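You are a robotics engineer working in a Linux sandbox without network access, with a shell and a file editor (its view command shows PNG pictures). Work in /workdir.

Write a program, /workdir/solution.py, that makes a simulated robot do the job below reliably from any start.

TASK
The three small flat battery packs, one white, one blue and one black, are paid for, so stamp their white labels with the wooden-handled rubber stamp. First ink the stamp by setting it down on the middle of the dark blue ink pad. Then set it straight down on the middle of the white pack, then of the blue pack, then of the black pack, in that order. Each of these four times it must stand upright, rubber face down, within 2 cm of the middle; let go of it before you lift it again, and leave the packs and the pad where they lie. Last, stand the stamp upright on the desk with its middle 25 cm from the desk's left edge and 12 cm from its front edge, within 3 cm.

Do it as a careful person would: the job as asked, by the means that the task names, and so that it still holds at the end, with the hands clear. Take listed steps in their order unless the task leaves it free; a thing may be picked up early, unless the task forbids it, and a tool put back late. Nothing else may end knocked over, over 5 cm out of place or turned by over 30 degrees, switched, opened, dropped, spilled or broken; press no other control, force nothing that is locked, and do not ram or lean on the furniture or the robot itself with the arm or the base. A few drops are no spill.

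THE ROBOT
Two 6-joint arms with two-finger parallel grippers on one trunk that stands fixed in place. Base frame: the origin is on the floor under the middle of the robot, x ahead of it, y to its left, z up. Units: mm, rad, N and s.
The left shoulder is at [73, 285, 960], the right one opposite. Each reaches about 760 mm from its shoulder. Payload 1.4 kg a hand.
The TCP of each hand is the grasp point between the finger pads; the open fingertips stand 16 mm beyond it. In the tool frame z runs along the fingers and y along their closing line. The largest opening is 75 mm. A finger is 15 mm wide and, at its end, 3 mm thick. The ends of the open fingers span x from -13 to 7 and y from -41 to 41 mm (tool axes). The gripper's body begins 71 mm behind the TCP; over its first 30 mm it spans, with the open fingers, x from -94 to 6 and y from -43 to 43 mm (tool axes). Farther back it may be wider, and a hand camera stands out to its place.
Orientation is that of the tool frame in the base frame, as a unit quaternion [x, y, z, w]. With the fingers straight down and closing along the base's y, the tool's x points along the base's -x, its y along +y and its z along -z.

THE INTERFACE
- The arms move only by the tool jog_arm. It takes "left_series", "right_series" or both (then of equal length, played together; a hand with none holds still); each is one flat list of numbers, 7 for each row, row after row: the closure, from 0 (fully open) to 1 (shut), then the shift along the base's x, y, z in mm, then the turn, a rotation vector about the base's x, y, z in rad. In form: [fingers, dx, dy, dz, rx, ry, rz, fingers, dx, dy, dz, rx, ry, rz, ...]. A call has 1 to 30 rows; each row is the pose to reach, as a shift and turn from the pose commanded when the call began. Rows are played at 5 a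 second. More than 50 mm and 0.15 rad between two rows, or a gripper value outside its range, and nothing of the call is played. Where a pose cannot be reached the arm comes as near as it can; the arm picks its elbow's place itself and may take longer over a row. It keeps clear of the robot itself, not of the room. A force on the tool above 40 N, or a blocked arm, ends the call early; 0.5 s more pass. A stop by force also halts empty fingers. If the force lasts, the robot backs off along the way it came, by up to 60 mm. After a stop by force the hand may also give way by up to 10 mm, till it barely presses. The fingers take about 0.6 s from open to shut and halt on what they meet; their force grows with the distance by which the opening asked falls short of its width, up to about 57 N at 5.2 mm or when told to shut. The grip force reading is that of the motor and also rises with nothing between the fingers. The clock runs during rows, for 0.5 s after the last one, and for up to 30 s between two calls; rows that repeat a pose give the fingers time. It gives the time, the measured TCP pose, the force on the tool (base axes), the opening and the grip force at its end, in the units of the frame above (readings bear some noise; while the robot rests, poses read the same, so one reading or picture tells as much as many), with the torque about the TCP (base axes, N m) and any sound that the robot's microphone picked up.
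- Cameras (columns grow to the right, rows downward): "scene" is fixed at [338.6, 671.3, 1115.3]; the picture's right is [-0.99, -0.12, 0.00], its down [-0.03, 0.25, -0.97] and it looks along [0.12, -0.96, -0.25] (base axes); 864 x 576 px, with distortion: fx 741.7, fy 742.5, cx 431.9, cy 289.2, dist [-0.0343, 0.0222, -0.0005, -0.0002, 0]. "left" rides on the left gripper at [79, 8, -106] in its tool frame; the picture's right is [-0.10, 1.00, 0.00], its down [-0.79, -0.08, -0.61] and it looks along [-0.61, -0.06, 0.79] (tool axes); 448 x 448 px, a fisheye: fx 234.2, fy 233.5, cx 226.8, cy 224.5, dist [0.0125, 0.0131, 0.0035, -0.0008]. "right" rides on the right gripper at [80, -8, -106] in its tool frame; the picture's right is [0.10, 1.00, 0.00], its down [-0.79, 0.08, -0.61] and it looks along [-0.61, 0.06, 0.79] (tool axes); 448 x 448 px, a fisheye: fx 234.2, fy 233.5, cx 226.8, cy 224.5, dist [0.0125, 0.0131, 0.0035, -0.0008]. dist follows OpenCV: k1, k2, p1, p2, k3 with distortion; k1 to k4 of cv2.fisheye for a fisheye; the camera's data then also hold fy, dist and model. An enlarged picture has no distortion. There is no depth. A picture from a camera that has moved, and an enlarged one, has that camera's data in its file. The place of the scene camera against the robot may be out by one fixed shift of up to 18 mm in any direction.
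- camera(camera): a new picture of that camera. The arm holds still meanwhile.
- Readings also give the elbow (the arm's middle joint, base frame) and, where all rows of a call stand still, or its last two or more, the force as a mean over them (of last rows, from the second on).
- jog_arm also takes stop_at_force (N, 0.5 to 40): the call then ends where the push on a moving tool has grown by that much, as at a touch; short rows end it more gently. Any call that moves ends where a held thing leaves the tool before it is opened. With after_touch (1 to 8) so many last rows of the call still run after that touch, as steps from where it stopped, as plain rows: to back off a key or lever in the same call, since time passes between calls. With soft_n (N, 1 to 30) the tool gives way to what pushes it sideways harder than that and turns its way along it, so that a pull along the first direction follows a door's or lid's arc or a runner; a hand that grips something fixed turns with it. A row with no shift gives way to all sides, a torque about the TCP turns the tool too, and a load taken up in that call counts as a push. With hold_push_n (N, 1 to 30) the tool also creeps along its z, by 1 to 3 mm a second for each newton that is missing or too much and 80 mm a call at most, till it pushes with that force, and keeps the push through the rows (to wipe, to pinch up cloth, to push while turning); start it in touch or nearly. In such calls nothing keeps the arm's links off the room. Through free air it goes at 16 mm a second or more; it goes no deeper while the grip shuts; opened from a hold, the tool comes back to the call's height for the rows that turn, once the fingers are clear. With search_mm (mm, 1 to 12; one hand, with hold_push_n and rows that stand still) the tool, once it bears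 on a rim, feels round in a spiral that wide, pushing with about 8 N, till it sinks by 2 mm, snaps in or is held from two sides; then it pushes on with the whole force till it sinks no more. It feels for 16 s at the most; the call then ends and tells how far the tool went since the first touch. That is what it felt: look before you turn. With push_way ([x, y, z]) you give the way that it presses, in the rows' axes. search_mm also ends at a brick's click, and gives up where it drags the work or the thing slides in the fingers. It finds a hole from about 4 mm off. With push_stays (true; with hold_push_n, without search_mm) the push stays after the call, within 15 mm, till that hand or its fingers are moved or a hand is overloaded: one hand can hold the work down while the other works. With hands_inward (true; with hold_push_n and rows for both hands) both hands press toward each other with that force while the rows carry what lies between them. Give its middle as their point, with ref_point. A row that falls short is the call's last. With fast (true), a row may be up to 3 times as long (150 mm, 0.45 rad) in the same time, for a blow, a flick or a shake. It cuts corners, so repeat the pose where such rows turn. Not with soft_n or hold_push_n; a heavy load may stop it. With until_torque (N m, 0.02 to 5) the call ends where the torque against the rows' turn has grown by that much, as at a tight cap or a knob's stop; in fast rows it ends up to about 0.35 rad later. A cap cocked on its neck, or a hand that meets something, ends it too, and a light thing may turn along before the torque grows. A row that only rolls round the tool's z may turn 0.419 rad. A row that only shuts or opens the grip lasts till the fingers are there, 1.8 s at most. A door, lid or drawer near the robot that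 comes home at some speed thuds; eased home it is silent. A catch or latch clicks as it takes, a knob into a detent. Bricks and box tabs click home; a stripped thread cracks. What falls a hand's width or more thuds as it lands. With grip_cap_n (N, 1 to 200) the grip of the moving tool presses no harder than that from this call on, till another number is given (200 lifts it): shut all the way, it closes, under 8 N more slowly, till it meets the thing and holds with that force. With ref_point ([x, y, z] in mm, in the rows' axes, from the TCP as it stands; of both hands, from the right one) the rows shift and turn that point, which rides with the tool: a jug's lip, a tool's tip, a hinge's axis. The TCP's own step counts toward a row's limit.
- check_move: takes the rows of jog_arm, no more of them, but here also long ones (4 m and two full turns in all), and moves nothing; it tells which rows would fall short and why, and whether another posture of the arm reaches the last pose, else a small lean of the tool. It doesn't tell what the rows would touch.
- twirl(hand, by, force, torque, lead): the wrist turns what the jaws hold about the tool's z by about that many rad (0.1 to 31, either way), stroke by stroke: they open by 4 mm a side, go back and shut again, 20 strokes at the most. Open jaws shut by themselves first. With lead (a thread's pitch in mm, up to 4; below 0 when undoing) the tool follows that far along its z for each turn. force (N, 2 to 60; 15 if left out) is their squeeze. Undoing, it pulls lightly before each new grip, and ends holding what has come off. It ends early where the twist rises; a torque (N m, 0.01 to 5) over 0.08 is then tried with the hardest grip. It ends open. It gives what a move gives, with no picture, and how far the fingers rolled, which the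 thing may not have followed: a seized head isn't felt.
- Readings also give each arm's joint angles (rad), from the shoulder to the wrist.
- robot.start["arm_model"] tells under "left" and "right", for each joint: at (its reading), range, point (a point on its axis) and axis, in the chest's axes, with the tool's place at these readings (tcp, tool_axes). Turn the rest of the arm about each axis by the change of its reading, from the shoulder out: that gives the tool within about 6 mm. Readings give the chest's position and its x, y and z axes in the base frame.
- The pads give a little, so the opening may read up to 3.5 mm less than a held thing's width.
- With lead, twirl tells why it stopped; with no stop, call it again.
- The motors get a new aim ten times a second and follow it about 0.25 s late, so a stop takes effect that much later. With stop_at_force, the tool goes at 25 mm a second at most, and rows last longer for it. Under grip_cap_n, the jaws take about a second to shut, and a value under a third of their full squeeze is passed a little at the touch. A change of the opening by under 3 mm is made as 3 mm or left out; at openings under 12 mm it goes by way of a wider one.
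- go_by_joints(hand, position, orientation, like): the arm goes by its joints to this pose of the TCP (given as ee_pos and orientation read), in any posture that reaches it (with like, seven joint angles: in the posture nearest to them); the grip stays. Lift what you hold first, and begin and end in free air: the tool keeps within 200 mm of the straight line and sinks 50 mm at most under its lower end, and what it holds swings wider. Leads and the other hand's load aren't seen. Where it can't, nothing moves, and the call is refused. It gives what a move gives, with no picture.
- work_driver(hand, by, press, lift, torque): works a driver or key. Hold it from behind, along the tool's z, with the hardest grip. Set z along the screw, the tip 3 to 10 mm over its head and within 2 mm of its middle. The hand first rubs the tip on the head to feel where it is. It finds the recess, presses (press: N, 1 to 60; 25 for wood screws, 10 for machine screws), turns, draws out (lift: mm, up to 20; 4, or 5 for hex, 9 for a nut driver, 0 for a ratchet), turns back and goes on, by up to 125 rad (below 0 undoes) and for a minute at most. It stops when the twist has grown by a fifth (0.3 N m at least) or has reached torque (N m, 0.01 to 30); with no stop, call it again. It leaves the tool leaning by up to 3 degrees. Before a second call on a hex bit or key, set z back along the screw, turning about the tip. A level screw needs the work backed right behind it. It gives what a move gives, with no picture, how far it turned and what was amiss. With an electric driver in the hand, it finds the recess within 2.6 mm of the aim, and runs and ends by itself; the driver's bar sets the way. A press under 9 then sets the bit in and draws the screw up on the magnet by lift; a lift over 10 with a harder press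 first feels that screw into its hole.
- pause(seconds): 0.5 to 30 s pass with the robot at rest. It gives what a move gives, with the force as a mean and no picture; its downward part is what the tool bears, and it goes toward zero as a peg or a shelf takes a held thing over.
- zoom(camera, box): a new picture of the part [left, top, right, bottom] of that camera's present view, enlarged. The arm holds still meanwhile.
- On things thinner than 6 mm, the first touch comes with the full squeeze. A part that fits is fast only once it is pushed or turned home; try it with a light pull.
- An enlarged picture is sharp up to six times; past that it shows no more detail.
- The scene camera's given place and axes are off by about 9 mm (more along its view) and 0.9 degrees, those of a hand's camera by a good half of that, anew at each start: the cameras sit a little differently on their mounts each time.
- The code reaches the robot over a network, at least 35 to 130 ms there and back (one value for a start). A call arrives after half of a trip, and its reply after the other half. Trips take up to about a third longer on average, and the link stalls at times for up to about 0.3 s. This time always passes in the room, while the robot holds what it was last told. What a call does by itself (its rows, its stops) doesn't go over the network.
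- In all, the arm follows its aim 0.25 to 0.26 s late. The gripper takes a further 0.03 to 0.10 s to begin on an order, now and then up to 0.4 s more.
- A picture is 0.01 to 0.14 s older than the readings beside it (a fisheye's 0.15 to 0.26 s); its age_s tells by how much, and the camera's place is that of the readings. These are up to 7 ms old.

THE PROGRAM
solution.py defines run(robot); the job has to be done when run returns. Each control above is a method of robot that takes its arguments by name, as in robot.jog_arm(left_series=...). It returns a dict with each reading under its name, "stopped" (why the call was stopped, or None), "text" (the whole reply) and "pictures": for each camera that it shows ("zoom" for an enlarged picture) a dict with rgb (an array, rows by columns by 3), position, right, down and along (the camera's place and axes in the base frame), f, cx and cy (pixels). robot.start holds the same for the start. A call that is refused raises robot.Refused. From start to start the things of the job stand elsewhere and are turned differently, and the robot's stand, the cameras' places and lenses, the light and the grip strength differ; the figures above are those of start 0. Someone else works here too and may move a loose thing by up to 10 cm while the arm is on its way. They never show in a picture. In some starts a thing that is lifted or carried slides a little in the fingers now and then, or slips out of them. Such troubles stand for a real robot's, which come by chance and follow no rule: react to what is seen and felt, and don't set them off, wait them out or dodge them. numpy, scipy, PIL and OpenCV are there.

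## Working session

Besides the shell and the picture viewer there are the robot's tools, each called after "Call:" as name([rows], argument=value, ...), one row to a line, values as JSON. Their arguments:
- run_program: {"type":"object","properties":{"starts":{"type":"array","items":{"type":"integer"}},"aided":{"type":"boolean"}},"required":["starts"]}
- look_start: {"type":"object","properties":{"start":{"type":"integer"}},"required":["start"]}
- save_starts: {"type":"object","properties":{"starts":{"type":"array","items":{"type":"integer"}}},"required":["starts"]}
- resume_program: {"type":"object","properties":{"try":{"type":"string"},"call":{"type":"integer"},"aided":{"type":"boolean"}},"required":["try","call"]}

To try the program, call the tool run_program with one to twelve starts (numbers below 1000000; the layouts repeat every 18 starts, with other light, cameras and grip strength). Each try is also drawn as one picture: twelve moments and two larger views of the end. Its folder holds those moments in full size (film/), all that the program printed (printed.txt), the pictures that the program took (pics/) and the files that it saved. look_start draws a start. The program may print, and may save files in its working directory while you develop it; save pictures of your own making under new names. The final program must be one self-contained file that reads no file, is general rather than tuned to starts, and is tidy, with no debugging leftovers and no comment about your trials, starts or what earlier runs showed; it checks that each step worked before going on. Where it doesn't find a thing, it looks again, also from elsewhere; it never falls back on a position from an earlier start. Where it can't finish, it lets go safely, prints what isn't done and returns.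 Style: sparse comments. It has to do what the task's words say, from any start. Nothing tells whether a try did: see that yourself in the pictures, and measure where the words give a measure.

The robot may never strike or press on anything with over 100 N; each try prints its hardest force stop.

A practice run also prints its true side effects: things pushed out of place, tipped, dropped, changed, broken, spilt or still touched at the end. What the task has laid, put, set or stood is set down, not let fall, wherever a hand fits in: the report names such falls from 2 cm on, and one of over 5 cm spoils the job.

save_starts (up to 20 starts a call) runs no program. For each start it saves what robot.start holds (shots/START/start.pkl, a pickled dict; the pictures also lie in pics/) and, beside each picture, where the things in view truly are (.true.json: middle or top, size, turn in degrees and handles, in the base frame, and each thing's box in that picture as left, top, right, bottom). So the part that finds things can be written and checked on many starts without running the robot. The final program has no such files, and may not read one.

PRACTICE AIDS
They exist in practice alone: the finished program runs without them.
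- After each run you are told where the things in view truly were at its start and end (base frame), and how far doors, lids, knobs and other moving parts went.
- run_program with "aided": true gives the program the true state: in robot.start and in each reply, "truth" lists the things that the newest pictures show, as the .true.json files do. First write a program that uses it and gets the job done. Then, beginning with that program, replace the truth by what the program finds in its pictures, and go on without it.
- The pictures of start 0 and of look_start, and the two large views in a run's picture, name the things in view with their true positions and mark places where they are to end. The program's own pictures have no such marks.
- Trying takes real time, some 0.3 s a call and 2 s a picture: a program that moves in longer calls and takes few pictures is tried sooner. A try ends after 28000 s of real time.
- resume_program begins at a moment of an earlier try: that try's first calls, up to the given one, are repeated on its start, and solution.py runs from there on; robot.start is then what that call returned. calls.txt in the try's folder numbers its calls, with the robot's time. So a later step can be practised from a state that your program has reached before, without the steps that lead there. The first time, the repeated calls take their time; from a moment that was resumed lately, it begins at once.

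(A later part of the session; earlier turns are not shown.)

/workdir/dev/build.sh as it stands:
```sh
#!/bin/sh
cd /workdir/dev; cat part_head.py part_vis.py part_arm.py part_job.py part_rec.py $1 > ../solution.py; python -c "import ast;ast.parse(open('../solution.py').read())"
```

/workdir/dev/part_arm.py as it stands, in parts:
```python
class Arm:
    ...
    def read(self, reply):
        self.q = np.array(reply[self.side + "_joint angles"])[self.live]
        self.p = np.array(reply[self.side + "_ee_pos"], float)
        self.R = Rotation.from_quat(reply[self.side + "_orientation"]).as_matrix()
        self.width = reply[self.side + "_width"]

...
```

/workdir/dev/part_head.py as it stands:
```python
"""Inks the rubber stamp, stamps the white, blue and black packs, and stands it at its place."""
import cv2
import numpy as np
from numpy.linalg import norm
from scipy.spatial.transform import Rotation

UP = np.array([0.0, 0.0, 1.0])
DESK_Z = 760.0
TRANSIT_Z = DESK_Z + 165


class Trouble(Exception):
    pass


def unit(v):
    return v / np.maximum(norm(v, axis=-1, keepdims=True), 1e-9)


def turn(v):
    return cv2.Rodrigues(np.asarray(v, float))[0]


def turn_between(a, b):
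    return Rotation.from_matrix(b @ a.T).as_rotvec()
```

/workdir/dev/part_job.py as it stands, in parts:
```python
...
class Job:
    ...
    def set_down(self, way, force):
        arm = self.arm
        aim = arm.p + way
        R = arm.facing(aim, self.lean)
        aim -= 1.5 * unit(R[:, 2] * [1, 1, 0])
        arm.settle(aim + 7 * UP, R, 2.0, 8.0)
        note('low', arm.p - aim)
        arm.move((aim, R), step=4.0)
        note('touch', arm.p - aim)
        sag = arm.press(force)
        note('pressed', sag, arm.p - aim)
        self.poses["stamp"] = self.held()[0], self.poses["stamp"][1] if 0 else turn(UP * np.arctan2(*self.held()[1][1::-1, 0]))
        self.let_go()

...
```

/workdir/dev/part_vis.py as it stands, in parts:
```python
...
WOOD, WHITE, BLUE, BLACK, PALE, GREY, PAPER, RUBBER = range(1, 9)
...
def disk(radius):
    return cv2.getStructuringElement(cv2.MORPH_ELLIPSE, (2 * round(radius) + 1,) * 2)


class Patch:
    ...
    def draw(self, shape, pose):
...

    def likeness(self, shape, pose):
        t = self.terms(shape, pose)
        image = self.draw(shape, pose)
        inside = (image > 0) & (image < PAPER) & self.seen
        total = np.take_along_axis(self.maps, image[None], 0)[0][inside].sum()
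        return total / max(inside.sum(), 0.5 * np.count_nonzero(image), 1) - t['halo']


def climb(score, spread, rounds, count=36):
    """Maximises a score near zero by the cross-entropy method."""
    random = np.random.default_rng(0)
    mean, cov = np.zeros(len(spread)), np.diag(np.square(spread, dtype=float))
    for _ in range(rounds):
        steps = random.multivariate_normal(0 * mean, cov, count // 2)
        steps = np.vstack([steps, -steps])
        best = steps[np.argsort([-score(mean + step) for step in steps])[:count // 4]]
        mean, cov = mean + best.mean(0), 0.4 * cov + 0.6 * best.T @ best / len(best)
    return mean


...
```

```bash
cd /workdir/runs; cat 012_start300/trace.txt | cut -c1-210 | sed 's/  */ /g'; echo; grep -v "confirm stamp" 012_start301/trace.txt | sed 's/  */ /g' | cut -c1-190
```

```text
[3 8.2] corner 0.98 [396.2 345.8 760. ] || [432. -97. 799.] z760.0 t0
[6 16.2] mount right [-6.3 -2.8 3.2] || [432. -97. 799.] z760.0 t0
[8 16.2] confirm stamp [433.8 -82.8 753. ] [435.8 -80.9 749.8] 0.94 1:0.94 halo:0.00 dark:0.00 seen:1.00 || [432. -97. 799.] z760.0 t0
[9 16.2] confirm ink pad [568.3 -39.7 756.7] [573.3 -36.4 753.4] 0.79 4:0.26 3:1.00 halo:0.00 dark:0.00 seen:1.00 || [432. -97. 799.] z760.0 t0
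[10 16.2] confirm white pack [ 505.9 -145.3 739.4] [ 523.1 -140.1 718.6] 0.57 5:-0.01 2:0.65 halo:0.00 dark:0.16 seen:1.00 || [432. -97. 799.] z760.0 t0
[11 16.2] confirm white pack [ 519.4 -308.2 745.4] [ 519.2 -307.6 747.1] 0.72 5:0.15 2:0.89 halo:0.00 dark:0.00 seen:1.00 || [432. -97. 799.] z760.0 t0
[12 16.2] confirm blue pack [ 589. -236. 752.] [ 588.7 -234.7 749.7] 0.89 3:0.84 2:0.91 halo:0.00 dark:0.00 seen:1.00 || [432. -97. 799.] z760.0 t0
[13 16.2] confirm black pack [ 758.1 -423.1 770.5] [ 734.1 -408.7 791.3] 0.12 4:0.63 2:-0.06 halo:0.23 dark:0.36 seen:1.00 || [432. -97. 799.] z760.0 t0
[14 16.2] confirm black pack [ 498.6 -147. 756.8] [ 503.1 -145.4 748.8] 0.73 4:0.45 2:0.93 halo:0.00 dark:0.00 seen:1.00 || [432. -97. 799.] z760.0 t0
[17 23.1] confirm stamp [435.8 -80.9 749.8] [432. -86.7 758.8] 0.91 1:0.90 halo:0.00 dark:0.12 seen:1.00 || [432. -97. 799.] z760.0 t0
[17 23.1] take 70 [40.2 -6.8 97.1] [-3. -8. 9.] || [432. -97. 799.] z760.0 t0
[20 24.7] confirm stamp [432. -86.7 758.8] [433.6 -90. 759.3] 0.92 1:0.92 halo:0.00 dark:0.06 seen:1.00 || [432. -97. 799.] z760.0 t0
[20 24.7] take 45 [10.1 -3.4 53. ] [ 1.4 -3.6 0.4] || [432. -97. 799.] z760.0 t0
[23 26.9] confirm stamp [433.6 -90. 759.3] [434.1 -91.4 760.1] 0.88 1:0.88 halo:0.00 dark:0.06 seen:1.00 || [432. -97. 799.] z760.0 t0
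[23 26.9] take 0 [ 0.1 -0.8 -1.7] [-0.1 -1.6 0.8] || [432. -97. 799.] z760.0 t0
[24 28.6] closed 29.00 || [432. -97. 799.] z760.0 t0
[27 32.7] held 0.78 [-0.3 0.4 0.5] 0.33 29.00 || [568. -40. 834.] z795.0 t1
[28 32.7] confirm ink pad [573.3 -36.4 753.4] [570.2 -45. 758.5] 0.79 4:0.33 3:1.00 halo:0.00 dark:0.00 seen:0.95 || [568. -40. 834.] z795.0 t1
[28 32.7] way [ -1.6 -10.9 -25.7] -1.62 || [568. -40. 834.] z795.0 t1
[31 37.0] low [0.4 0.1 6.8] || [566. -51. 814.] z775.0 t0
[32 38.4] touch [0.4 0.3 1.7] || [566. -51. 810.] z771.0 t0
[34 41.8] pressed 1.60 [2.6 1.2 2.2] || [568. -50. 810.] z771.0 t0
[38 44.5] confirm stamp [573. -45.1 772.1] [571.6 -43.2 772.7] 0.88 1:0.88 halo:0.01 dark:0.24 seen:1.00 || [568. -50. 810.] z771.0 t0
[38 44.5] after ink pad [ 1.4 1.8 14.2] || [568. -50. 810.] z771.0 t0
[42 47.7] confirm stamp [571.6 -43.2 772.7] [571. -43.4 771.6] 0.86 1:0.86 halo:0.00 dark:0.23 seen:1.00 || [568. -50. 810.] z771.0 t0
[42 47.7] take 0 [ 4. -2.2 0.4] [-1. -2.8 -1.2] || [568. -50. 810.] z771.0 t0
[45 49.2] confirm stamp [571. -43.4 771.6] [572.1 -45.4 771.3] 0.85 1:0.85 halo:0.00 dark:0.23 seen:1.00 || [568. -50. 810.] z771.0 t0
[45 49.2] take 0 [-0.5 -2. -0.9] [ 1.2 -2. -0.3] || [568. -50. 810.] z771.0 t0
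[46 50.9] closed 29.00 || [568. -48. 810.] z771.0 t0
[49 56.2] held 0.66 [-1. 1.7 1. ] 0.99 29.00 || [ 512. -307. 834.] z795.0 t0
[50 56.2] confirm white pack [ 519.2 -307.6 747.1] [ 523.4 -314.6 759.4] 0.68 5:0.38 2:0.87 halo:0.00 dark:0.00 seen:0.95 || [ 512. -307. 834.] z795.0 t0
[50 56.2] way [ 4. -8.5 -25.7] -0.95 || [ 512. -307. 834.] z795.0 t0
[52 59.5] low [-0.9 -0.3 6.1] || [ 514. -316. 815.] z775.0 t1
[53 60.9] touch [-0.2 -0.7 -0. ] || [ 515. -316. 809.] z770.0 t1
[55 64.2] pressed 1.10 [ 3.2 -0.4 0.4] || [ 518. -316. 809.] z770.0 t1
[59 66.9] confirm stamp [ 525.9 -315.4 769.7] [ 525.2 -313.4 768.8] 0.84 1:0.85 halo:0.02 dark:0.05 seen:1.00 || [ 519. -316. 809.] z770.0 t0
[59 66.9] after white pack [1.7 1.2 9.4] || [ 519. -316. 809.] z770.0 t0
[63 70.1] confirm stamp [ 525.2 -313.4 768.8] [ 524.6 -313.6 768.6] 0.81 1:0.81 halo:0.01 dark:0.09 seen:1.00 || [ 519. -316. 809.] z770.0 t0
[63 70.1] take 0 [ 3.6 -2.4 -1.9] [-2.7 -2.1 -0.2] || [ 519. -316. 809.] z770.0 t0
[67 72.5] confirm stamp [ 524.6 -313.6 768.6] [ 524.8 -315.9 769.4] 0.80 1:0.81 halo:0.01 dark:0.10 seen:1.00 || [ 519. -316. 809.] z770.0 t0
[67 72.5] take 0 [ 0.9 -2.3 -0.3] [ 0.2 -2.2 0.8] || [ 519. -316. 809.] z770.0 t0
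[68 74.7] closed 29.00 || [ 519. -314. 809.] z770.0 t0
[71 78.2] held 0.71 [-1.1 1.6 0.7] 1.62 29.00 || [ 583. -236. 835.] z795.0 t1
[72 78.2] confirm blue pack [ 588.7 -234.7 749.7] [ 591. -239.7 759.2] 0.84 3:0.80 2:0.88 halo:0.00 dark:0.00 seen:1.00 || [ 583. -236. 835.] z795.0 t1
[72 78.2] way [ 1. -7.4 -25.4] -0.38 || [ 583. -236. 835.] z795.0 t1
[73 80.4] low [-1.2 -0.5 5.6] || [ 581. -242. 815.] z776.0 t1
[74 81.6] touch [ 0.2 0.5 -0.3] || [ 583. -242. 809.] z770.0 t0
[76 84.9] pressed 1.60 [2. 0.5 0.1] || [ 585. -242. 809.] z770.0 t1
[80 87.6] confirm stamp [ 591.6 -240.1 769.8] [ 591.2 -238.4 769.6] 0.86 1:0.86 halo:0.01 dark:0.15 seen:1.00 || [ 585. -242. 809.] z770.0 t0
[80 87.6] after blue pack [ 0.2 1.3 10.3] || [ 585. -242. 809.] z770.0 t0
[85 91.8] confirm stamp [ 591.2 -238.4 769.6] [ 590.7 -238.4 769.3] 0.82 1:0.82 halo:0.01 dark:0.20 seen:1.00 || [ 585. -242. 809.] z770.0 t0
[85 91.8] take 0 [ 2. -1. -2.] [-2.6 -2.1 -0.3] || [ 585. -242. 809.] z770.0 t0
[86 93.9] closed 28.70 || [ 585. -241. 809.] z770.0 t0
[89 97.7] held 0.71 [-0. 0.9 -0. ] 0.47 28.70 || [ 496. -152. 832.] z792.0 t1
[90 97.7] confirm black pack [ 503.1 -145.4 748.8] [ 501. -150.7 758. ] 0.77 4:0.66 2:0.87 halo:0.00 dark:0.03 seen:0.94 || [ 496. -152. 832.] z792.0 t1
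[90 97.7] way [ 1.9 -6.2 -24.3] -1.02 || [ 496. -152. 832.] z792.0 t1
[92 100.8] low [-0.1 -0.2 5.7] || [ 496. -157. 813.] z774.0 t1
[93 102.0] touch [ 1. -0.1 0.9] || [ 497. -156. 809.] z770.0 t1
[95 105.3] pressed 0.50 [3.4 1. 1.5] || [ 500. -156. 809.] z770.0 t1
[99 108.2] confirm stamp [ 505.3 -151.1 770.1] [ 505.3 -149.5 768.9] 0.89 1:0.89 halo:0.01 dark:0.05 seen:1.00 || [ 501. -156. 809.] z770.0 t0
[99 108.2] after black pack [ 4.4 1.1 10.9] || [ 501. -156. 809.] z770.0 t0
[105 113.3] confirm stamp [ 505.3 -149.5 768.9] [ 504.8 -149.8 769.9] 0.81 1:0.82 halo:0.01 dark:0.11 seen:1.00 || [ 501. -156. 809.] z770.0 t0
[105 113.3] take 0 [ 2.5 -1.8 -3.6] [-2.2 -3. 0.9] || [ 501. -156. 809.] z770.0 t0
[109 115.7] confirm stamp [ 504.8 -149.8 769.9] [ 505.4 -151.8 770.1] 0.80 1:0.81 halo:0.01 dark:0.11 seen:1.00 || [ 501. -156. 809.] z770.0 t0
[109 115.7] take 0 [-0.8 -1.6 0.1] [ 1.3 -1.5 0.3] || [ 501. -156. 809.] z770.0 t0
[110 117.3] closed 29.00 || [ 501. -155. 810.] z770.0 t2
[113 122.5] held 0.73 [-1.3 0.1 0.5] 2.01 29.00 || [514. 87. 832.] z792.0 t2
[114 124.7] low [-0.9 -0.7 6.7] || [512. 85. 803.] z763.0 t2
[115 125.8] touch [1.2 1. 4.5] || [514. 87. 800.] z760.0 t2
[117 129.1] pressed 1.50 [3.9 3. 4.5] || [517. 90. 800.] z760.0 t2
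[121 132.2] confirm stamp [520.5 99. 764.5] [518. 101.2 763.3] 0.90 1:0.90 halo:0.00 dark:0.02 seen:1.00 || [518. 90. 799.] z760.0 t0
[126 143.2] confirm stamp [518. 101.2 763.3] [521.3 87.5 772.5] 0.81 1:0.82 halo:0.02 dark:0.00 seen:1.00 || [518. 90. 799.] z760.0 t0
[126 143.2] measure 0.89 [394.3 341.7 760. ] [525.4 82.6 760. ] [ 123.3 -262.9 0. ] || [518. 90. 799.] z760.0 t0

[3 7.8] corner 0.97 [401.1 344. 760. ] || [ 586. -106. 799.] z760.0 t0
[6 16.2] mount right [-1.8 0.3 -6.2] || [ 586. -106. 799.] z760.0 t0
[9 16.2] confirm ink pad [636. -13.8 769.5] [640.3 -10.7 768.5] 0.85 4:0.51 3:1.00 halo:0.00 dark:0.00 seen:1.00 || [ 586. -106. 799.] z760.0 t0
[10 16.2] confirm white pack [ 570.3 -269.5 754.5] [ 564.3 -268.2 763.6] 0.83 5:0.31 2:0.92 halo:0.00 dark:0.02 seen:1.00 || [ 586. -106. 799.] z760.0 t0
[11 16.2] confirm blue pack [ 521.6 -169.1 757.3] [ 521.4 -169.4 757.4] 0.90 3:0.89 2:0.89 halo:0.00 dark:0.00 seen:1.00 || [ 586. -106. 799.] z760.0 t0
[12 16.2] confirm black pack [536.3 -80.8 755. ] [531. -84.3 763.8] 0.75 4:0.59 2:0.90 halo:0.00 dark:0.00 seen:1.00 || [ 586. -106. 799.] z760.0 t0
[15 23.4] take 70 [51.2 -0.4 86.5] [-12.4 -5.7 3.6] || [ 586. -106. 799.] z760.0 t0
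[18 25.1] take 45 [15. -1. 50.1] [-3. -2.2 0.8] || [ 586. -106. 799.] z760.0 t0
[22 28.5] take 0 [ 2. -2.9 -1.6] [-1.5 -4.2 -1.4] || [ 586. -106. 799.] z760.0 t0
[25 30.0] take 0 [-0.5 -1.6 -1.2] [ 0.7 -0.3 1.5] || [ 586. -106. 799.] z760.0 t0
[26 32.3] closed 28.90 || [ 586. -106. 799.] z760.0 t0
[29 36.1] held 0.78 [-0.1 0.1 1.1] 0.89 28.90 || [636. -23. 833.] z793.0 t1
[30 36.1] confirm ink pad [640.3 -10.7 768.5] [625.7 -19. 769.5] 0.85 4:0.56 3:0.99 halo:0.00 dark:0.00 seen:1.00 || [636. -23. 833.] z793.0 t1
[30 36.1] way [-16. -8.2 -23.6] -2.67 || [636. -23. 833.] z793.0 t1
[32 38.2] held 0.77 [ 1.1 -0.3 -1.1] 1.29 28.90 || [615. -32. 828.] z789.0 t1
[33 38.2] confirm ink pad [625.7 -19. 769.5] [625.3 -18.3 771.8] 0.83 4:0.58 3:0.98 halo:0.00 dark:0.00 seen:0.88 || [615. -32. 828.] z789.0 t1
[33 38.2] way [ 6.5 3.1 -19.7] -0.33 || [615. -32. 828.] z789.0 t1
[36 42.5] low [-0.7 0.4 6.8] || [620. -29. 815.] z776.0 t0
[37 43.9] touch [ 0.5 0.3 -0.1] || [621. -28. 810.] z771.0 t0
[39 47.3] pressed 1.90 [ 3.3 -0.7 0.4] || [624. -27. 810.] z771.0 t1
[43 50.5] after ink pad [ 2.7 1.2 13.4] || [625. -27. 810.] z771.0 t0
[49 55.8] take 0 [ 8.1 -0.8 -2.8] [-4.9 -3.1 -2.7] || [625. -27. 810.] z771.0 t0
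[52 57.4] take 0 [ 0.3 -0.6 -1.4] [ 0.5 -0.4 0.5] || [625. -27. 810.] z771.0 t0
[53 59.1] closed 28.80 || [625. -27. 810.] z771.0 t0
[56 64.6] held 0.69 [-0.8 1.1 0.9] 1.48 28.80 || [ 558. -267. 837.] z798.0 t0
[57 64.6] confirm white pack [ 564.3 -268.2 763.6] [ 558.2 -281.3 769.7] 0.79 5:0.34 2:0.93 halo:0.00 dark:0.01 seen:1.00 || [ 558. -267. 837.] z798.0 t0
[57 64.6] way [ -9.5 -15.1 -28.2] -2.46 || [ 558. -267. 837.] z798.0 t0
[59 66.6] held 0.66 [ 0.3 0.4 -0.1] 0.50 28.80 || [ 547. -281. 837.] z797.0 t1
[60 66.6] confirm white pack [ 558.2 -281.3 769.7] [ 558.7 -280.9 770.1] 0.76 5:0.37 2:0.91 halo:0.00 dark:0.01 seen:1.00 || [ 547. -281. 837.] z797.0 t1
[60 66.6] way [ 2.8 -0.7 -28.8] -2.10 || [ 547. -281. 837.] z797.0 t1
[64 72.4] low [-2.5 0.8 2.8] || [ 546. -283. 812.] z772.0 t1
[65 73.6] touch [1.3 0.4 0.2] || [ 550. -283. 809.] z770.0 t1
[67 77.0] pressed 1.40 [ 2.5 -0.2 1. ] || [ 551. -283. 809.] z770.0 t1
[71 80.0] after white pack [ 0.8 0.8 11.8] || [ 552. -283. 809.] z770.0 t0
[74 82.3] take 0 [ 7.3 -0.7 -0.2] [-5.7 -0.7 -4.7] || [ 552. -283. 809.] z770.0 t0
[78 84.9] take 0 [-1.8 -1. -0.6] [-0.4 -0.5 1.2] || [ 552. -283. 809.] z770.0 t0
[79 86.7] closed 29.20 || [ 552. -282. 809.] z770.0 t1
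[82 90.3] held 0.69 [-1.1 0.6 -0. ] 0.86 29.20 || [ 515. -176. 834.] z795.0 t1
[83 90.3] confirm blue pack [ 521.4 -169.4 757.4] [ 511.8 -175.2 766.7] 0.92 3:0.93 2:0.88 halo:0.00 dark:0.00 seen:1.00 || [ 515. -176. 834.] z795.0 t1
[83 90.3] way [-10.7 -6.3 -26.7] -2.00 || [ 515. -176. 834.] z795.0 t1
[86 94.8] low [-1. -0.9 6.1] || [ 501. -181. 814.] z774.0 t1
[87 96.0] touch [ 0. -0.6 0.7] || [ 503. -181. 809.] z770.0 t1
[89 99.3] pressed 1.30 [2.3 0.3 1.4] || [ 505. -180. 809.] z770.0 t2
[93 102.3] after blue pack [ 0.7 2.3 13.6] || [ 506. -180. 809.] z770.0 t0
[96 104.9] take 0 [ 6.3 -0.9 -1.7] [-6.7 -1.9 -3. ] || [ 506. -180. 809.] z770.0 t0
[99 106.5] take 0 [-1.2 -0.3 -1.1] [-0.2 -0.3 1.1] || [ 506. -180. 809.] z770.0 t0
[100 108.2] closed 28.90 || [ 506. -180. 809.] z770.0 t1
[103 111.6] held 0.72 [-0.4 0.5 0.9] 0.46 28.90 || [527. -96. 830.] z791.0 t1
[104 111.6] confirm black pack [531. -84.3 763.8] [520.4 -89.2 766.8] 0.78 4:0.68 2:0.90 halo:0.00 dark:0.00 seen:1.00 || [527. -96. 830.] z791.0 t1
[104 111.6] way [-10.5 -4.2 -21.6] -1.43 || [527. -96. 830.] z791.0 t1
[106 115.1] low [-0. 0.3 5.8] || [ 515. -100. 814.] z774.0 t1
[107 116.2] touch [1.6 1.6 0.3] || [517. -99. 809.] z770.0 t1
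[109 119.7] pressed 1.80 [3.2 2.1 0.7] || [519. -98. 809.] z770.0 t1
[113 122.6] after black pack [ 3.9 2.8 13.2] || [519. -98. 809.] z770.0 t0
[116 125.0] take 0 [ 8.2 -1.1 -5.9] [-7. -5. -2.] || [519. -98. 809.] z770.0 t0
[119 126.5] take 0 [-1.9 -0.6 -2. ] [ 0.7 -1.6 1.6] || [519. -98. 809.] z770.0 t0
[120 128.8] closed 28.90 || [519. -97. 809.] z770.0 t0
[123 133.2] held 0.75 [-0.8 1.1 0.6] 0.81 28.90 || [520. 79. 833.] z794.0 t1
[125 136.4] low [-0.7 1. 6.3] || [519. 79. 804.] z764.0 t1
[126 137.8] touch [0.1 1.3 0.7] || [520. 80. 799.] z760.0 t0
[128 141.2] pressed 0.90 [1. 2.4 1.7] || [522. 81. 799.] z760.0 t0
[137 155.2] measure 0.89 [401.2 340. 760. ] [527.1 73.9 760. ] [ 123.3 -267.4 0. ] || [522. 81. 799.] z760.0 t0
[140 164.0] mount left [ 0.4 0.7 -0.5] || [522. 81. 799.] z760.0 t0
[143 166.5] take 70 [ 40.5 -20.9 128.9] [ 4.8 -24.2 -17.3] || [522. 81. 799.] z760.0 t0
[146 168.6] take 45 [10.2 2.4 51.4] [-2.6 1.3 2.7] || [522. 81. 799.] z760.0 t0
[149 171.0] take 0 [ 0.2 3.9 -1.2] [1.3 4.4 0.8] || [522. 81. 799.] z760.0 t0
[152 172.5] take 0 [-0.9 0.7 -0.5] [ 0.5 -0.2 0.4] || [522. 81. 799.] z760.0 t0
[153 174.2] closed 28.90 || [522. 80. 799.] z760.0 t0
[156 177.1] held 0.74 [-0.5 -1.6 -0.5] 0.76 28.90 || [513. 99. 832.] z793.0 t1
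[158 180.3] low [1.7 0.8 6.9] || [516. 101. 806.] z767.0 t0
[159 181.7] touch [-0.9 -0.4 -1. ] || [515. 101. 799.] z760.0 t0
[161 185.2] pressed 0.20 [ 0.7 -0.4 0. ] || [516. 101. 799.] z760.0 t1
[170 197.5] measure 0.89 [401.1 342. 760. ] [522.7 93.5 760. ] [ 119.1 -249.7 0. ] || [516. 101. 799.] z760.0 t0
```

```bash
cd /workdir/dev; python - <<'E'
s=open('part_vis.py').read()
i=s.index("    def likeness(self"); j=s.index("def climb")
s=s[:i]+'''    def likeness(self, shape, pose):
        """Near 1 where the shape's colours show inside its outline and end there."""
        image = self.draw(shape, pose)
        agreed = np.take_along_axis(self.maps, image[None], 0)[0]
        inside = min(agreed[part].sum() / max((part & self.seen).sum(), part.sum() / 2, 1)
                     for part in ((image > 0) & (image < PAPER), image == shape.cue))
        halo = (cv2.dilate(image, disk(7 * self.scale)) > 0) & (cv2.dilate(image, disk(2 * self.scale)) == 0)
        spilled = np.maximum(self.maps[[c for c in shape.colours if c < PALE]].max(0), 0)
        return inside - spilled[halo].sum() / max((halo & self.seen).sum(), 1)


'''+s[j:]
open('part_vis.py','w').write(s)
s=open('part_job.py').read()
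s=s.replace("aim -= 1.5 * unit","aim -= 2.5 * unit")
open('part_job.py','w').write(s)
E
./build.sh
```

```text
(no output)
```

Call:
run_program(starts=[1000,1001,1002,1003,1004,1005,1006,1007,1008,1009,1010,1011])

```text
start 1000: the program ran to its end; ended at 149 s after 124 calls; force stops 0; side effects: none; picture: runs/013_start1000/film.png
truly, at the start (base frame, mm): rubber stamp middle [433.0, -78.0, 799.0], turned -90.0 degrees; open ink pad middle [539.0, -111.0, 765.0], turned -154.0 degrees; white cell pack middle [612.0, -267.0, 765.0], turned 141.0 degrees; blue cell pack middle [472.0, -297.0, 765.0], turned -27.0 degrees; black cell pack middle [450.0, -194.0, 765.0], turned 9.0 degrees; repair desk middle [790.0, -450.0, 380.0], turned -90.0 degrees; brass screw middle [703.0, -230.0, 775.0], turned 94.0 degrees; brass screw middle [704.0, -212.0, 775.0], turned -156.0 degrees; screw dish middle [715.0, -215.0, 772.0], turned -90.0 degrees; brass screw middle [728.0, -218.0, 775.0], turned -36.0 degrees; brass screw middle [726.0, -201.0, 775.0], turned -106.0 degrees
truly, at the end (base frame, mm): rubber stamp middle [515.0, 96.0, 799.0], turned -79.0 degrees; open ink pad middle [539.0, -111.0, 765.0], turned -154.0 degrees; white cell pack middle [613.0, -267.0, 765.0], turned 141.0 degrees; blue cell pack middle [472.0, -297.0, 765.0], turned -27.0 degrees; black cell pack middle [451.0, -194.0, 765.0], turned 9.0 degrees; repair desk middle [790.0, -450.0, 380.0], turned -90.0 degrees
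truly, parts that move: parts scale tare button slides from 0 (shut) to 2 (open) mm: -0 at the start, -0 to -0 on the way, -0 at the end
Done: set the stamp on the ink pad
Done: set the stamp on the white pack
Done: set the stamp on the blue pack
Done: set the stamp on the black pack
Done: stand the stamp at its place

start 1001: the program ran to its end; ended at 142 s after 111 calls; force stops 0; side effects: none; picture: runs/013_start1001/film.png
truly, at the start (base frame, mm): rubber stamp middle [508.0, -117.0, 799.0], turned -90.0 degrees; open ink pad middle [615.0, -33.0, 765.0], turned -176.0 degrees; white cell pack middle [599.0, -153.0, 765.0], turned 94.0 degrees; blue cell pack middle [484.0, -217.0, 765.0], turned -73.0 degrees; black cell pack middle [545.0, -292.0, 765.0], turned -173.0 degrees; repair desk middle [790.0, -450.0, 380.0], turned -90.0 degrees; brass screw middle [703.0, -230.0, 775.0], turned 94.0 degrees; repair card middle [710.0, -20.0, 760.0], turned -86.0 degrees; screw dish middle [715.0, -215.0, 772.0], turned -90.0 degrees; brass screw middle [728.0, -218.0, 775.0], turned -36.0 degrees; brass screw middle [726.0, -201.0, 775.0], turned -106.0 degrees
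truly, at the end (base frame, mm): rubber stamp middle [513.0, 97.0, 799.0], turned -71.0 degrees; open ink pad middle [615.0, -33.0, 765.0], turned -176.0 degrees; white cell pack middle [599.0, -153.0, 765.0], turned 94.0 degrees; blue cell pack middle [484.0, -217.0, 765.0], turned -73.0 degrees; black cell pack middle [545.0, -292.0, 765.0], turned -173.0 degrees; repair desk middle [790.0, -450.0, 380.0], turned -90.0 degrees
truly, parts that move: parts scale tare button slides from 0 (shut) to 2 (open) mm: -0 at the start, -0 to -0 on the way, -0 at the end; charge key slides from 0 (shut) to 2 (open) mm: -0 at the start, -0 to -0 on the way, -0 at the end
Done: set the stamp on the ink pad
Done: set the stamp on the white pack
Done: set the stamp on the blue pack
Done: set the stamp on the black pack
Done: stand the stamp at its place

start 1002: the program ran to its end; ended at 212 s after 172 calls; force stops 0; side effects: none; picture: runs/013_start1002/film.png
truly, at the start (base frame, mm): rubber stamp middle [432.0, -97.0, 799.0], turned -90.0 degrees; open ink pad middle [566.0, -51.0, 765.0], turned 166.0 degrees; white cell pack middle [518.0, -316.0, 765.0], turned -71.0 degrees; blue cell pack middle [586.0, -244.0, 765.0], turned -112.0 degrees; black cell pack middle [498.0, -158.0, 765.0], turned -164.0 degrees; repair desk middle [790.0, -450.0, 380.0], turned -90.0 degrees; brass screw middle [703.0, -230.0, 775.0], turned 94.0 degrees; brass screw middle [704.0, -212.0, 775.0], turned -156.0 degrees; screw dish middle [715.0, -215.0, 772.0], turned -90.0 degrees
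truly, at the end (base frame, mm): rubber stamp middle [512.0, 106.0, 799.0], turned -76.0 degrees; open ink pad middle [566.0, -51.0, 765.0], turned 166.0 degrees; white cell pack middle [518.0, -316.0, 765.0], turned -71.0 degrees; blue cell pack middle [586.0, -243.0, 765.0], turned -111.0 degrees; black cell pack middle [498.0, -158.0, 765.0], turned -164.0 degrees; repair desk middle [790.0, -450.0, 380.0], turned -90.0 degrees
truly, parts that move: parts scale tare button slides from 0 (shut) to 2 (open) mm: -0 at the start, -0 to -0 on the way, -0 at the end; left trigger turns from 0 (shut) to 18 (open) degrees: -0 at the start, -0 to -0 on the way, -0 at the end
Done: set the stamp on the ink pad
Done: set the stamp on the white pack
Done: set the stamp on the blue pack
Done: set the stamp on the black pack
Done: stand the stamp at its place

start 1003: the program ran to its end; ended at 204 s after 170 calls; force stops 0; side effects: none; picture: runs/013_start1003/film.png
truly, at the start (base frame, mm): rubber stamp middle [586.0, -106.0, 799.0], turned -90.0 degrees; open ink pad middle [622.0, -30.0, 765.0], turned 1.0 degrees; white cell pack middle [552.0, -281.0, 765.0], turned -11.0 degrees; blue cell pack middle [505.0, -183.0, 765.0], turned -29.0 degrees; black cell pack middle [517.0, -100.0, 765.0], turned -92.0 degrees; repair desk middle [790.0, -450.0, 380.0], turned -90.0 degrees
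truly, at the end (base frame, mm): rubber stamp middle [515.0, 100.0, 799.0], turned -71.0 degrees; open ink pad middle [622.0, -30.0, 765.0], turned 1.0 degrees; white cell pack middle [553.0, -281.0, 765.0], turned -11.0 degrees; blue cell pack middle [506.0, -183.0, 765.0], turned -29.0 degrees; black cell pack middle [517.0, -100.0, 765.0], turned -92.0 degrees; repair desk middle [790.0, -450.0, 380.0], turned -90.0 degrees
truly, parts that move: parts scale tare button slides from 0 (shut) to 2 (open) mm: -0 at the start, -0 to -0 on the way, -0 at the end; charge key slides from 0 (shut) to 2 (open) mm: -0 at the start, -0 to -0 on the way, -0 at the end; middle right spares cabinet drawer slides from 0 (shut) to 125 (open) mm: 0 at the start, 0 to 0 on the way, 0 at the end
Done: set the stamp on the ink pad
Done: set the stamp on the white pack
Done: set the stamp on the blue pack
Done: set the stamp on the black pack
Done: stand the stamp at its place

start 1004: the program ran to its end; ended at 168 s after 136 calls; force stops 0; side effects: none; picture: runs/013_start1004/film.png
truly, at the start (base frame, mm): rubber stamp middle [440.0, 96.0, 799.0], turned -90.0 degrees; open ink pad middle [542.0, -34.0, 765.0], turned 152.0 degrees; white cell pack middle [575.0, -144.0, 765.0], turned 104.0 degrees; blue cell pack middle [620.0, -223.0, 765.0], turned -51.0 degrees; black cell pack middle [427.0, -48.0, 765.0], turned -47.0 degrees; repair desk middle [790.0, -400.0, 380.0], turned -90.0 degrees; screw dish middle [715.0, -165.0, 772.0], turned -90.0 degrees
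truly, at the end (base frame, mm): rubber stamp middle [511.0, 152.0, 799.0], turned -76.0 degrees; open ink pad middle [542.0, -34.0, 765.0], turned 152.0 degrees; white cell pack middle [575.0, -144.0, 765.0], turned 104.0 degrees; blue cell pack middle [620.0, -223.0, 765.0], turned -51.0 degrees; black cell pack middle [427.0, -48.0, 765.0], turned -47.0 degrees; repair desk middle [790.0, -400.0, 380.0], turned -90.0 degrees
truly, parts that move: parts scale tare button slides from 0 (shut) to 2 (open) mm: -0 at the start, -0 to -0 on the way, -0 at the end
Done: set the stamp on the ink pad
Done: set the stamp on the white pack
Done: set the stamp on the blue pack
Done: set the stamp on the black pack
Done: stand the stamp at its place

start 1005: the program ran to its end; ended at 188 s after 150 calls; force stops 0; side effects: none; picture: runs/013_start1005/film.png
truly, at the start (base frame, mm): rubber stamp middle [582.0, 47.0, 799.0], turned -90.0 degrees; open ink pad middle [664.0, 13.0, 765.0], turned 127.0 degrees; white cell pack middle [553.0, -27.0, 765.0], turned -89.0 degrees; blue cell pack middle [582.0, -148.0, 765.0], turned 58.0 degrees; black cell pack middle [514.0, -225.0, 765.0], turned 178.0 degrees; repair desk middle [840.0, -350.0, 380.0], turned -90.0 degrees; screw dish middle [765.0, -115.0, 772.0], turned -90.0 degrees
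truly, at the end (base frame, mm): rubber stamp middle [561.0, 205.0, 799.0], turned -78.0 degrees; open ink pad middle [664.0, 13.0, 765.0], turned 127.0 degrees; white cell pack middle [553.0, -27.0, 765.0], turned -89.0 degrees; blue cell pack middle [582.0, -148.0, 765.0], turned 58.0 degrees; black cell pack middle [515.0, -225.0, 765.0], turned 178.0 degrees; repair desk middle [840.0, -350.0, 380.0], turned -90.0 degrees
truly, parts that move: parts scale tare button slides from 0 (shut) to 2 (open) mm: -0 at the start, -0 to -0 on the way, -0 at the end; charge key slides from 0 (shut) to 2 (open) mm: -0 at the start, -0 to -0 on the way, -0 at the end; left trigger turns from 0 (shut) to 18 (open) degrees: -0 at the start, -0 to -0 on the way, -0 at the end
Done: set the stamp on the ink pad
Done: set the stamp on the white pack
Done: set the stamp on the blue pack
Done: set the stamp on the black pack
Done: stand the stamp at its place

start 1006: the program ran to its end; ended at 202 s after 148 calls; force stops 0; side effects: none; picture: runs/013_start1006/film.png
truly, at the start (base frame, mm): rubber stamp middle [579.0, -50.0, 799.0], turned -90.0 degrees; open ink pad middle [657.0, -84.0, 765.0], turned 67.0 degrees; white cell pack middle [697.0, -330.0, 765.0], turned -177.0 degrees; blue cell pack middle [611.0, -355.0, 765.0], turned 18.0 degrees; black cell pack middle [543.0, -145.0, 765.0], turned -5.0 degrees; repair desk middle [840.0, -450.0, 380.0], turned -90.0 degrees
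truly, at the end (base frame, mm): rubber stamp middle [573.0, 92.0, 799.0], turned -79.0 degrees; open ink pad middle [657.0, -84.0, 765.0], turned 67.0 degrees; white cell pack middle [697.0, -330.0, 765.0], turned -177.0 degrees; blue cell pack middle [611.0, -355.0, 765.0], turned 18.0 degrees; black cell pack middle [544.0, -145.0, 765.0], turned -5.0 degrees; repair desk middle [840.0, -450.0, 380.0], turned -90.0 degrees
truly, parts that move: parts scale tare button slides from 0 (shut) to 2 (open) mm: -0 at the start, -0 to -0 on the way, -0 at the end
Done: set the stamp on the ink pad
Done: set the stamp on the white pack
Done: set the stamp on the blue pack
Done: set the stamp on the black pack
Done: stand the stamp at its place

start 1007: the program ran to its end; ended at 194 s after 148 calls; force stops 0; side effects: none; picture: runs/013_start1007/film.png
truly, at the start (base frame, mm): rubber stamp middle [513.0, -23.0, 799.0], turned -90.0 degrees; open ink pad middle [647.0, -24.0, 765.0], turned 69.0 degrees; white cell pack middle [588.0, -338.0, 765.0], turned -47.0 degrees; blue cell pack middle [504.0, -287.0, 765.0], turned 84.0 degrees; black cell pack middle [531.0, -165.0, 765.0], turned -123.0 degrees; repair desk middle [840.0, -450.0, 380.0], turned -90.0 degrees
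truly, at the end (base frame, mm): rubber stamp middle [563.0, 103.0, 799.0], turned -83.0 degrees; open ink pad middle [647.0, -24.0, 765.0], turned 69.0 degrees; white cell pack middle [590.0, -338.0, 765.0], turned -47.0 degrees; blue cell pack middle [504.0, -287.0, 765.0], turned 84.0 degrees; black cell pack middle [532.0, -165.0, 765.0], turned -123.0 degrees; repair desk middle [840.0, -450.0, 380.0], turned -90.0 degrees
truly, parts that move: parts scale tare button slides from 0 (shut) to 2 (open) mm: -0 at the start, -0 to -0 on the way, -0 at the end; charge key slides from 0 (shut) to 2 (open) mm: -0 at the start, -0 to -0 on the way, -0 at the end
Done: set the stamp on the ink pad
Done: set the stamp on the white pack
Done: set the stamp on the blue pack
Done: set the stamp on the black pack
Done: stand the stamp at its place

start 1008: the program ran to its end; ended at 236 s after 203 calls; force stops 0; side effects: none; picture: runs/013_start1008/film.png
truly, at the start (base frame, mm): rubber stamp middle [483.0, -208.0, 799.0], turned -90.0 degrees; open ink pad middle [598.0, -33.0, 765.0], turned -90.0 degrees; white cell pack middle [632.0, -334.0, 765.0], turned 75.0 degrees; blue cell pack middle [567.0, -311.0, 765.0], turned 124.0 degrees; black cell pack middle [454.0, -286.0, 765.0], turned -10.0 degrees; repair desk middle [790.0, -450.0, 380.0], turned -90.0 degrees; screw dish middle [715.0, -215.0, 772.0], turned -90.0 degrees
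truly, at the end (base frame, mm): rubber stamp middle [511.0, 111.0, 799.0], turned -62.0 degrees; open ink pad middle [598.0, -33.0, 765.0], turned -90.0 degrees; white cell pack middle [632.0, -334.0, 765.0], turned 75.0 degrees; blue cell pack middle [567.0, -311.0, 765.0], turned 124.0 degrees; black cell pack middle [454.0, -286.0, 765.0], turned -10.0 degrees; repair desk middle [790.0, -450.0, 380.0], turned -90.0 degrees
truly, parts that move: parts scale tare button slides from 0 (shut) to 2 (open) mm: -0 at the start, -0 to -0 on the way, -0 at the end; inner thumbstick turns from 0 (shut) to 22 (open) degrees: 0 at the start, 0 to 0 on the way, 0 at the end
Done: set the stamp on the ink pad
Done: set the stamp on the white pack
Done: set the stamp on the blue pack
Done: set the stamp on the black pack
Done: stand the stamp at its place

start 1009: the program did not end by itself; ended at 12086 s after 11209 calls; force stops 0; side effects: stamp is still touched; picture: runs/013_start1009/film.png
truly, at the start (base frame, mm): rubber stamp middle [478.0, -123.0, 799.0], turned -90.0 degrees; open ink pad middle [567.0, -33.0, 765.0], turned 114.0 degrees; white cell pack middle [554.0, -269.0, 765.0], turned -45.0 degrees; blue cell pack middle [408.0, -138.0, 765.0], turned 21.0 degrees; black cell pack middle [420.0, -291.0, 765.0], turned 82.0 degrees; repair desk middle [740.0, -400.0, 380.0], turned -90.0 degrees; screw dish middle [665.0, -165.0, 772.0], turned -90.0 degrees; repair card middle [660.0, 30.0, 760.0], turned -86.0 degrees
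truly, at the end (base frame, mm): rubber stamp middle [416.0, -23.0, 806.0], turned -72.0 degrees; open ink pad middle [567.0, -33.0, 765.0], turned 114.0 degrees; white cell pack middle [554.0, -269.0, 765.0], turned -45.0 degrees; blue cell pack middle [408.0, -138.0, 765.0], turned 21.0 degrees; black cell pack middle [420.0, -291.0, 765.0], turned 82.0 degrees; repair desk middle [740.0, -400.0, 380.0], turned -90.0 degrees; repair card middle [660.0, 30.0, 760.0], turned -86.0 degrees; screw dish middle [665.0, -165.0, 772.0], turned -90.0 degrees; parts scale tare button middle [704.0, 215.0, 779.0], slid to -0.0 (shut 0.0, open 2.0)
truly, parts that move: parts scale tare button slides from 0 (shut) to 2 (open) mm: -0 at the start, -0 to -0 on the way, -0 at the end; inner thumbstick turns from 0 (shut) to 22 (open) degrees: 0 at the start, 0 to 0 on the way, 0 at the end; right trigger turns from 0 (shut) to 18 (open) degrees: -0 at the start, -0 to -0 on the way, -0 at the end; charge key slides from 0 (shut) to 2 (open) mm: -0 at the start, -0 to -0 on the way, -0 at the end; store key slides from 0 (shut) to 2 (open) mm: -0 at the start, -0 to -0 on the way, -0 at the end
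Done: set the stamp on the ink pad

start 1010: the program ran to its end; ended at 419 s after 405 calls; force stops 0; side effects: none; picture: runs/013_start1010/film.png
truly, at the start (base frame, mm): rubber stamp middle [462.0, 72.0, 799.0], turned -90.0 degrees; open ink pad middle [570.0, -9.0, 765.0], turned -70.0 degrees; white cell pack middle [523.0, -292.0, 765.0], turned 7.0 degrees; blue cell pack middle [452.0, -211.0, 765.0], turned 130.0 degrees; black cell pack middle [379.0, -206.0, 765.0], turned 170.0 degrees; repair desk middle [740.0, -400.0, 380.0], turned -90.0 degrees; brass screw middle [653.0, -180.0, 775.0], turned 94.0 degrees; brass screw middle [654.0, -162.0, 775.0], turned -156.0 degrees; screw dish middle [665.0, -165.0, 772.0], turned -90.0 degrees; brass screw middle [678.0, -168.0, 775.0], turned -36.0 degrees; brass screw middle [676.0, -151.0, 775.0], turned -106.0 degrees
truly, at the end (base frame, mm): rubber stamp middle [509.0, 89.0, 799.0], turned -98.0 degrees; open ink pad middle [570.0, -9.0, 765.0], turned -70.0 degrees; white cell pack middle [523.0, -292.0, 765.0], turned 7.0 degrees; blue cell pack middle [452.0, -211.0, 765.0], turned 130.0 degrees; black cell pack middle [379.0, -206.0, 765.0], turned 170.0 degrees; repair desk middle [740.0, -400.0, 380.0], turned -90.0 degrees; brass screw middle [653.0, -180.0, 775.0], turned 94.0 degrees; brass screw middle [654.0, -162.0, 775.0], turned -156.0 degrees
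truly, parts that move: parts scale tare button slides from 0 (shut) to 2 (open) mm: -0 at the start, -0 to -0 on the way, -0 at the end; charge key slides from 0 (shut) to 2 (open) mm: -0 at the start, -0 to -0 on the way, -0 at the end; middle left spares cabinet drawer slides from 0 (shut) to 125 (open) mm: 0 at the start, 0 to 0 on the way, 0 at the end; bottom left spares cabinet drawer slides from 0 (shut) to 125 (open) mm: 0 at the start, 0 to 0 on the way, 0 at the end; top left spares cabinet drawer slides from 0 (shut) to 125 (open) mm: 0 at the start, 0 to 0 on the way, 0 at the end; middle middle spares cabinet drawer slides from 0 (shut) to 125 (open) mm: 0 at the start, 0 to 0 on the way, 0 at the end; bottom middle spares cabinet drawer slides from 0 (shut) to 125 (open) mm: 0 at the start, 0 to 0 on the way, 0 at the end; top middle spares cabinet drawer slides from 0 (shut) to 125 (open) mm: 0 at the start, 0 to 0 on the way, 0 at the end
Done: set the stamp on the ink pad
Trying again: cannot get over the white pack
Trying again: cannot get over the white pack
Trying again: cannot get over the white pack
Trying again: cannot get over the white pack
Trying again: cannot get over the white pack
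Trying again: cannot get over the white pack
Gave up (too many failed tries). Not done: set the stamp on the white pack; set the stamp on the blue pack; set the stamp on the black pack; stand the stamp at its place

start 1011: the program ran to its end; ended at 198 s after 152 calls; force stops 0; side effects: none; picture: runs/013_start1011/film.png
truly, at the start (base frame, mm): rubber stamp middle [400.0, 36.0, 799.0], turned -90.0 degrees; open ink pad middle [488.0, 65.0, 765.0], turned 122.0 degrees; white cell pack middle [517.0, -235.0, 765.0], turned 176.0 degrees; blue cell pack middle [536.0, -139.0, 765.0], turned -81.0 degrees; black cell pack middle [520.0, -73.0, 765.0], turned -22.0 degrees; repair desk middle [740.0, -350.0, 380.0], turned -90.0 degrees; screw dish middle [665.0, -115.0, 772.0], turned -90.0 degrees; repair card middle [660.0, 80.0, 760.0], turned -86.0 degrees
truly, at the end (base frame, mm): rubber stamp middle [465.0, 203.0, 799.0], turned -81.0 degrees; open ink pad middle [488.0, 65.0, 765.0], turned 122.0 degrees; white cell pack middle [518.0, -235.0, 765.0], turned 176.0 degrees; blue cell pack middle [537.0, -139.0, 765.0], turned -81.0 degrees; black cell pack middle [520.0, -73.0, 765.0], turned -22.0 degrees; repair desk middle [740.0, -350.0, 380.0], turned -90.0 degrees
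truly, parts that move: parts scale tare button slides from 0 (shut) to 2 (open) mm: -0 at the start, -0 to -0 on the way, -0 at the end; inner thumbstick turns from 0 (shut) to 22 (open) degrees: 0 at the start, 0 to 0 on the way, 0 at the end
Done: set the stamp on the ink pad
Done: set the stamp on the white pack
Done: set the stamp on the blue pack
Done: set the stamp on the black pack
Done: stand the stamp at its place
```

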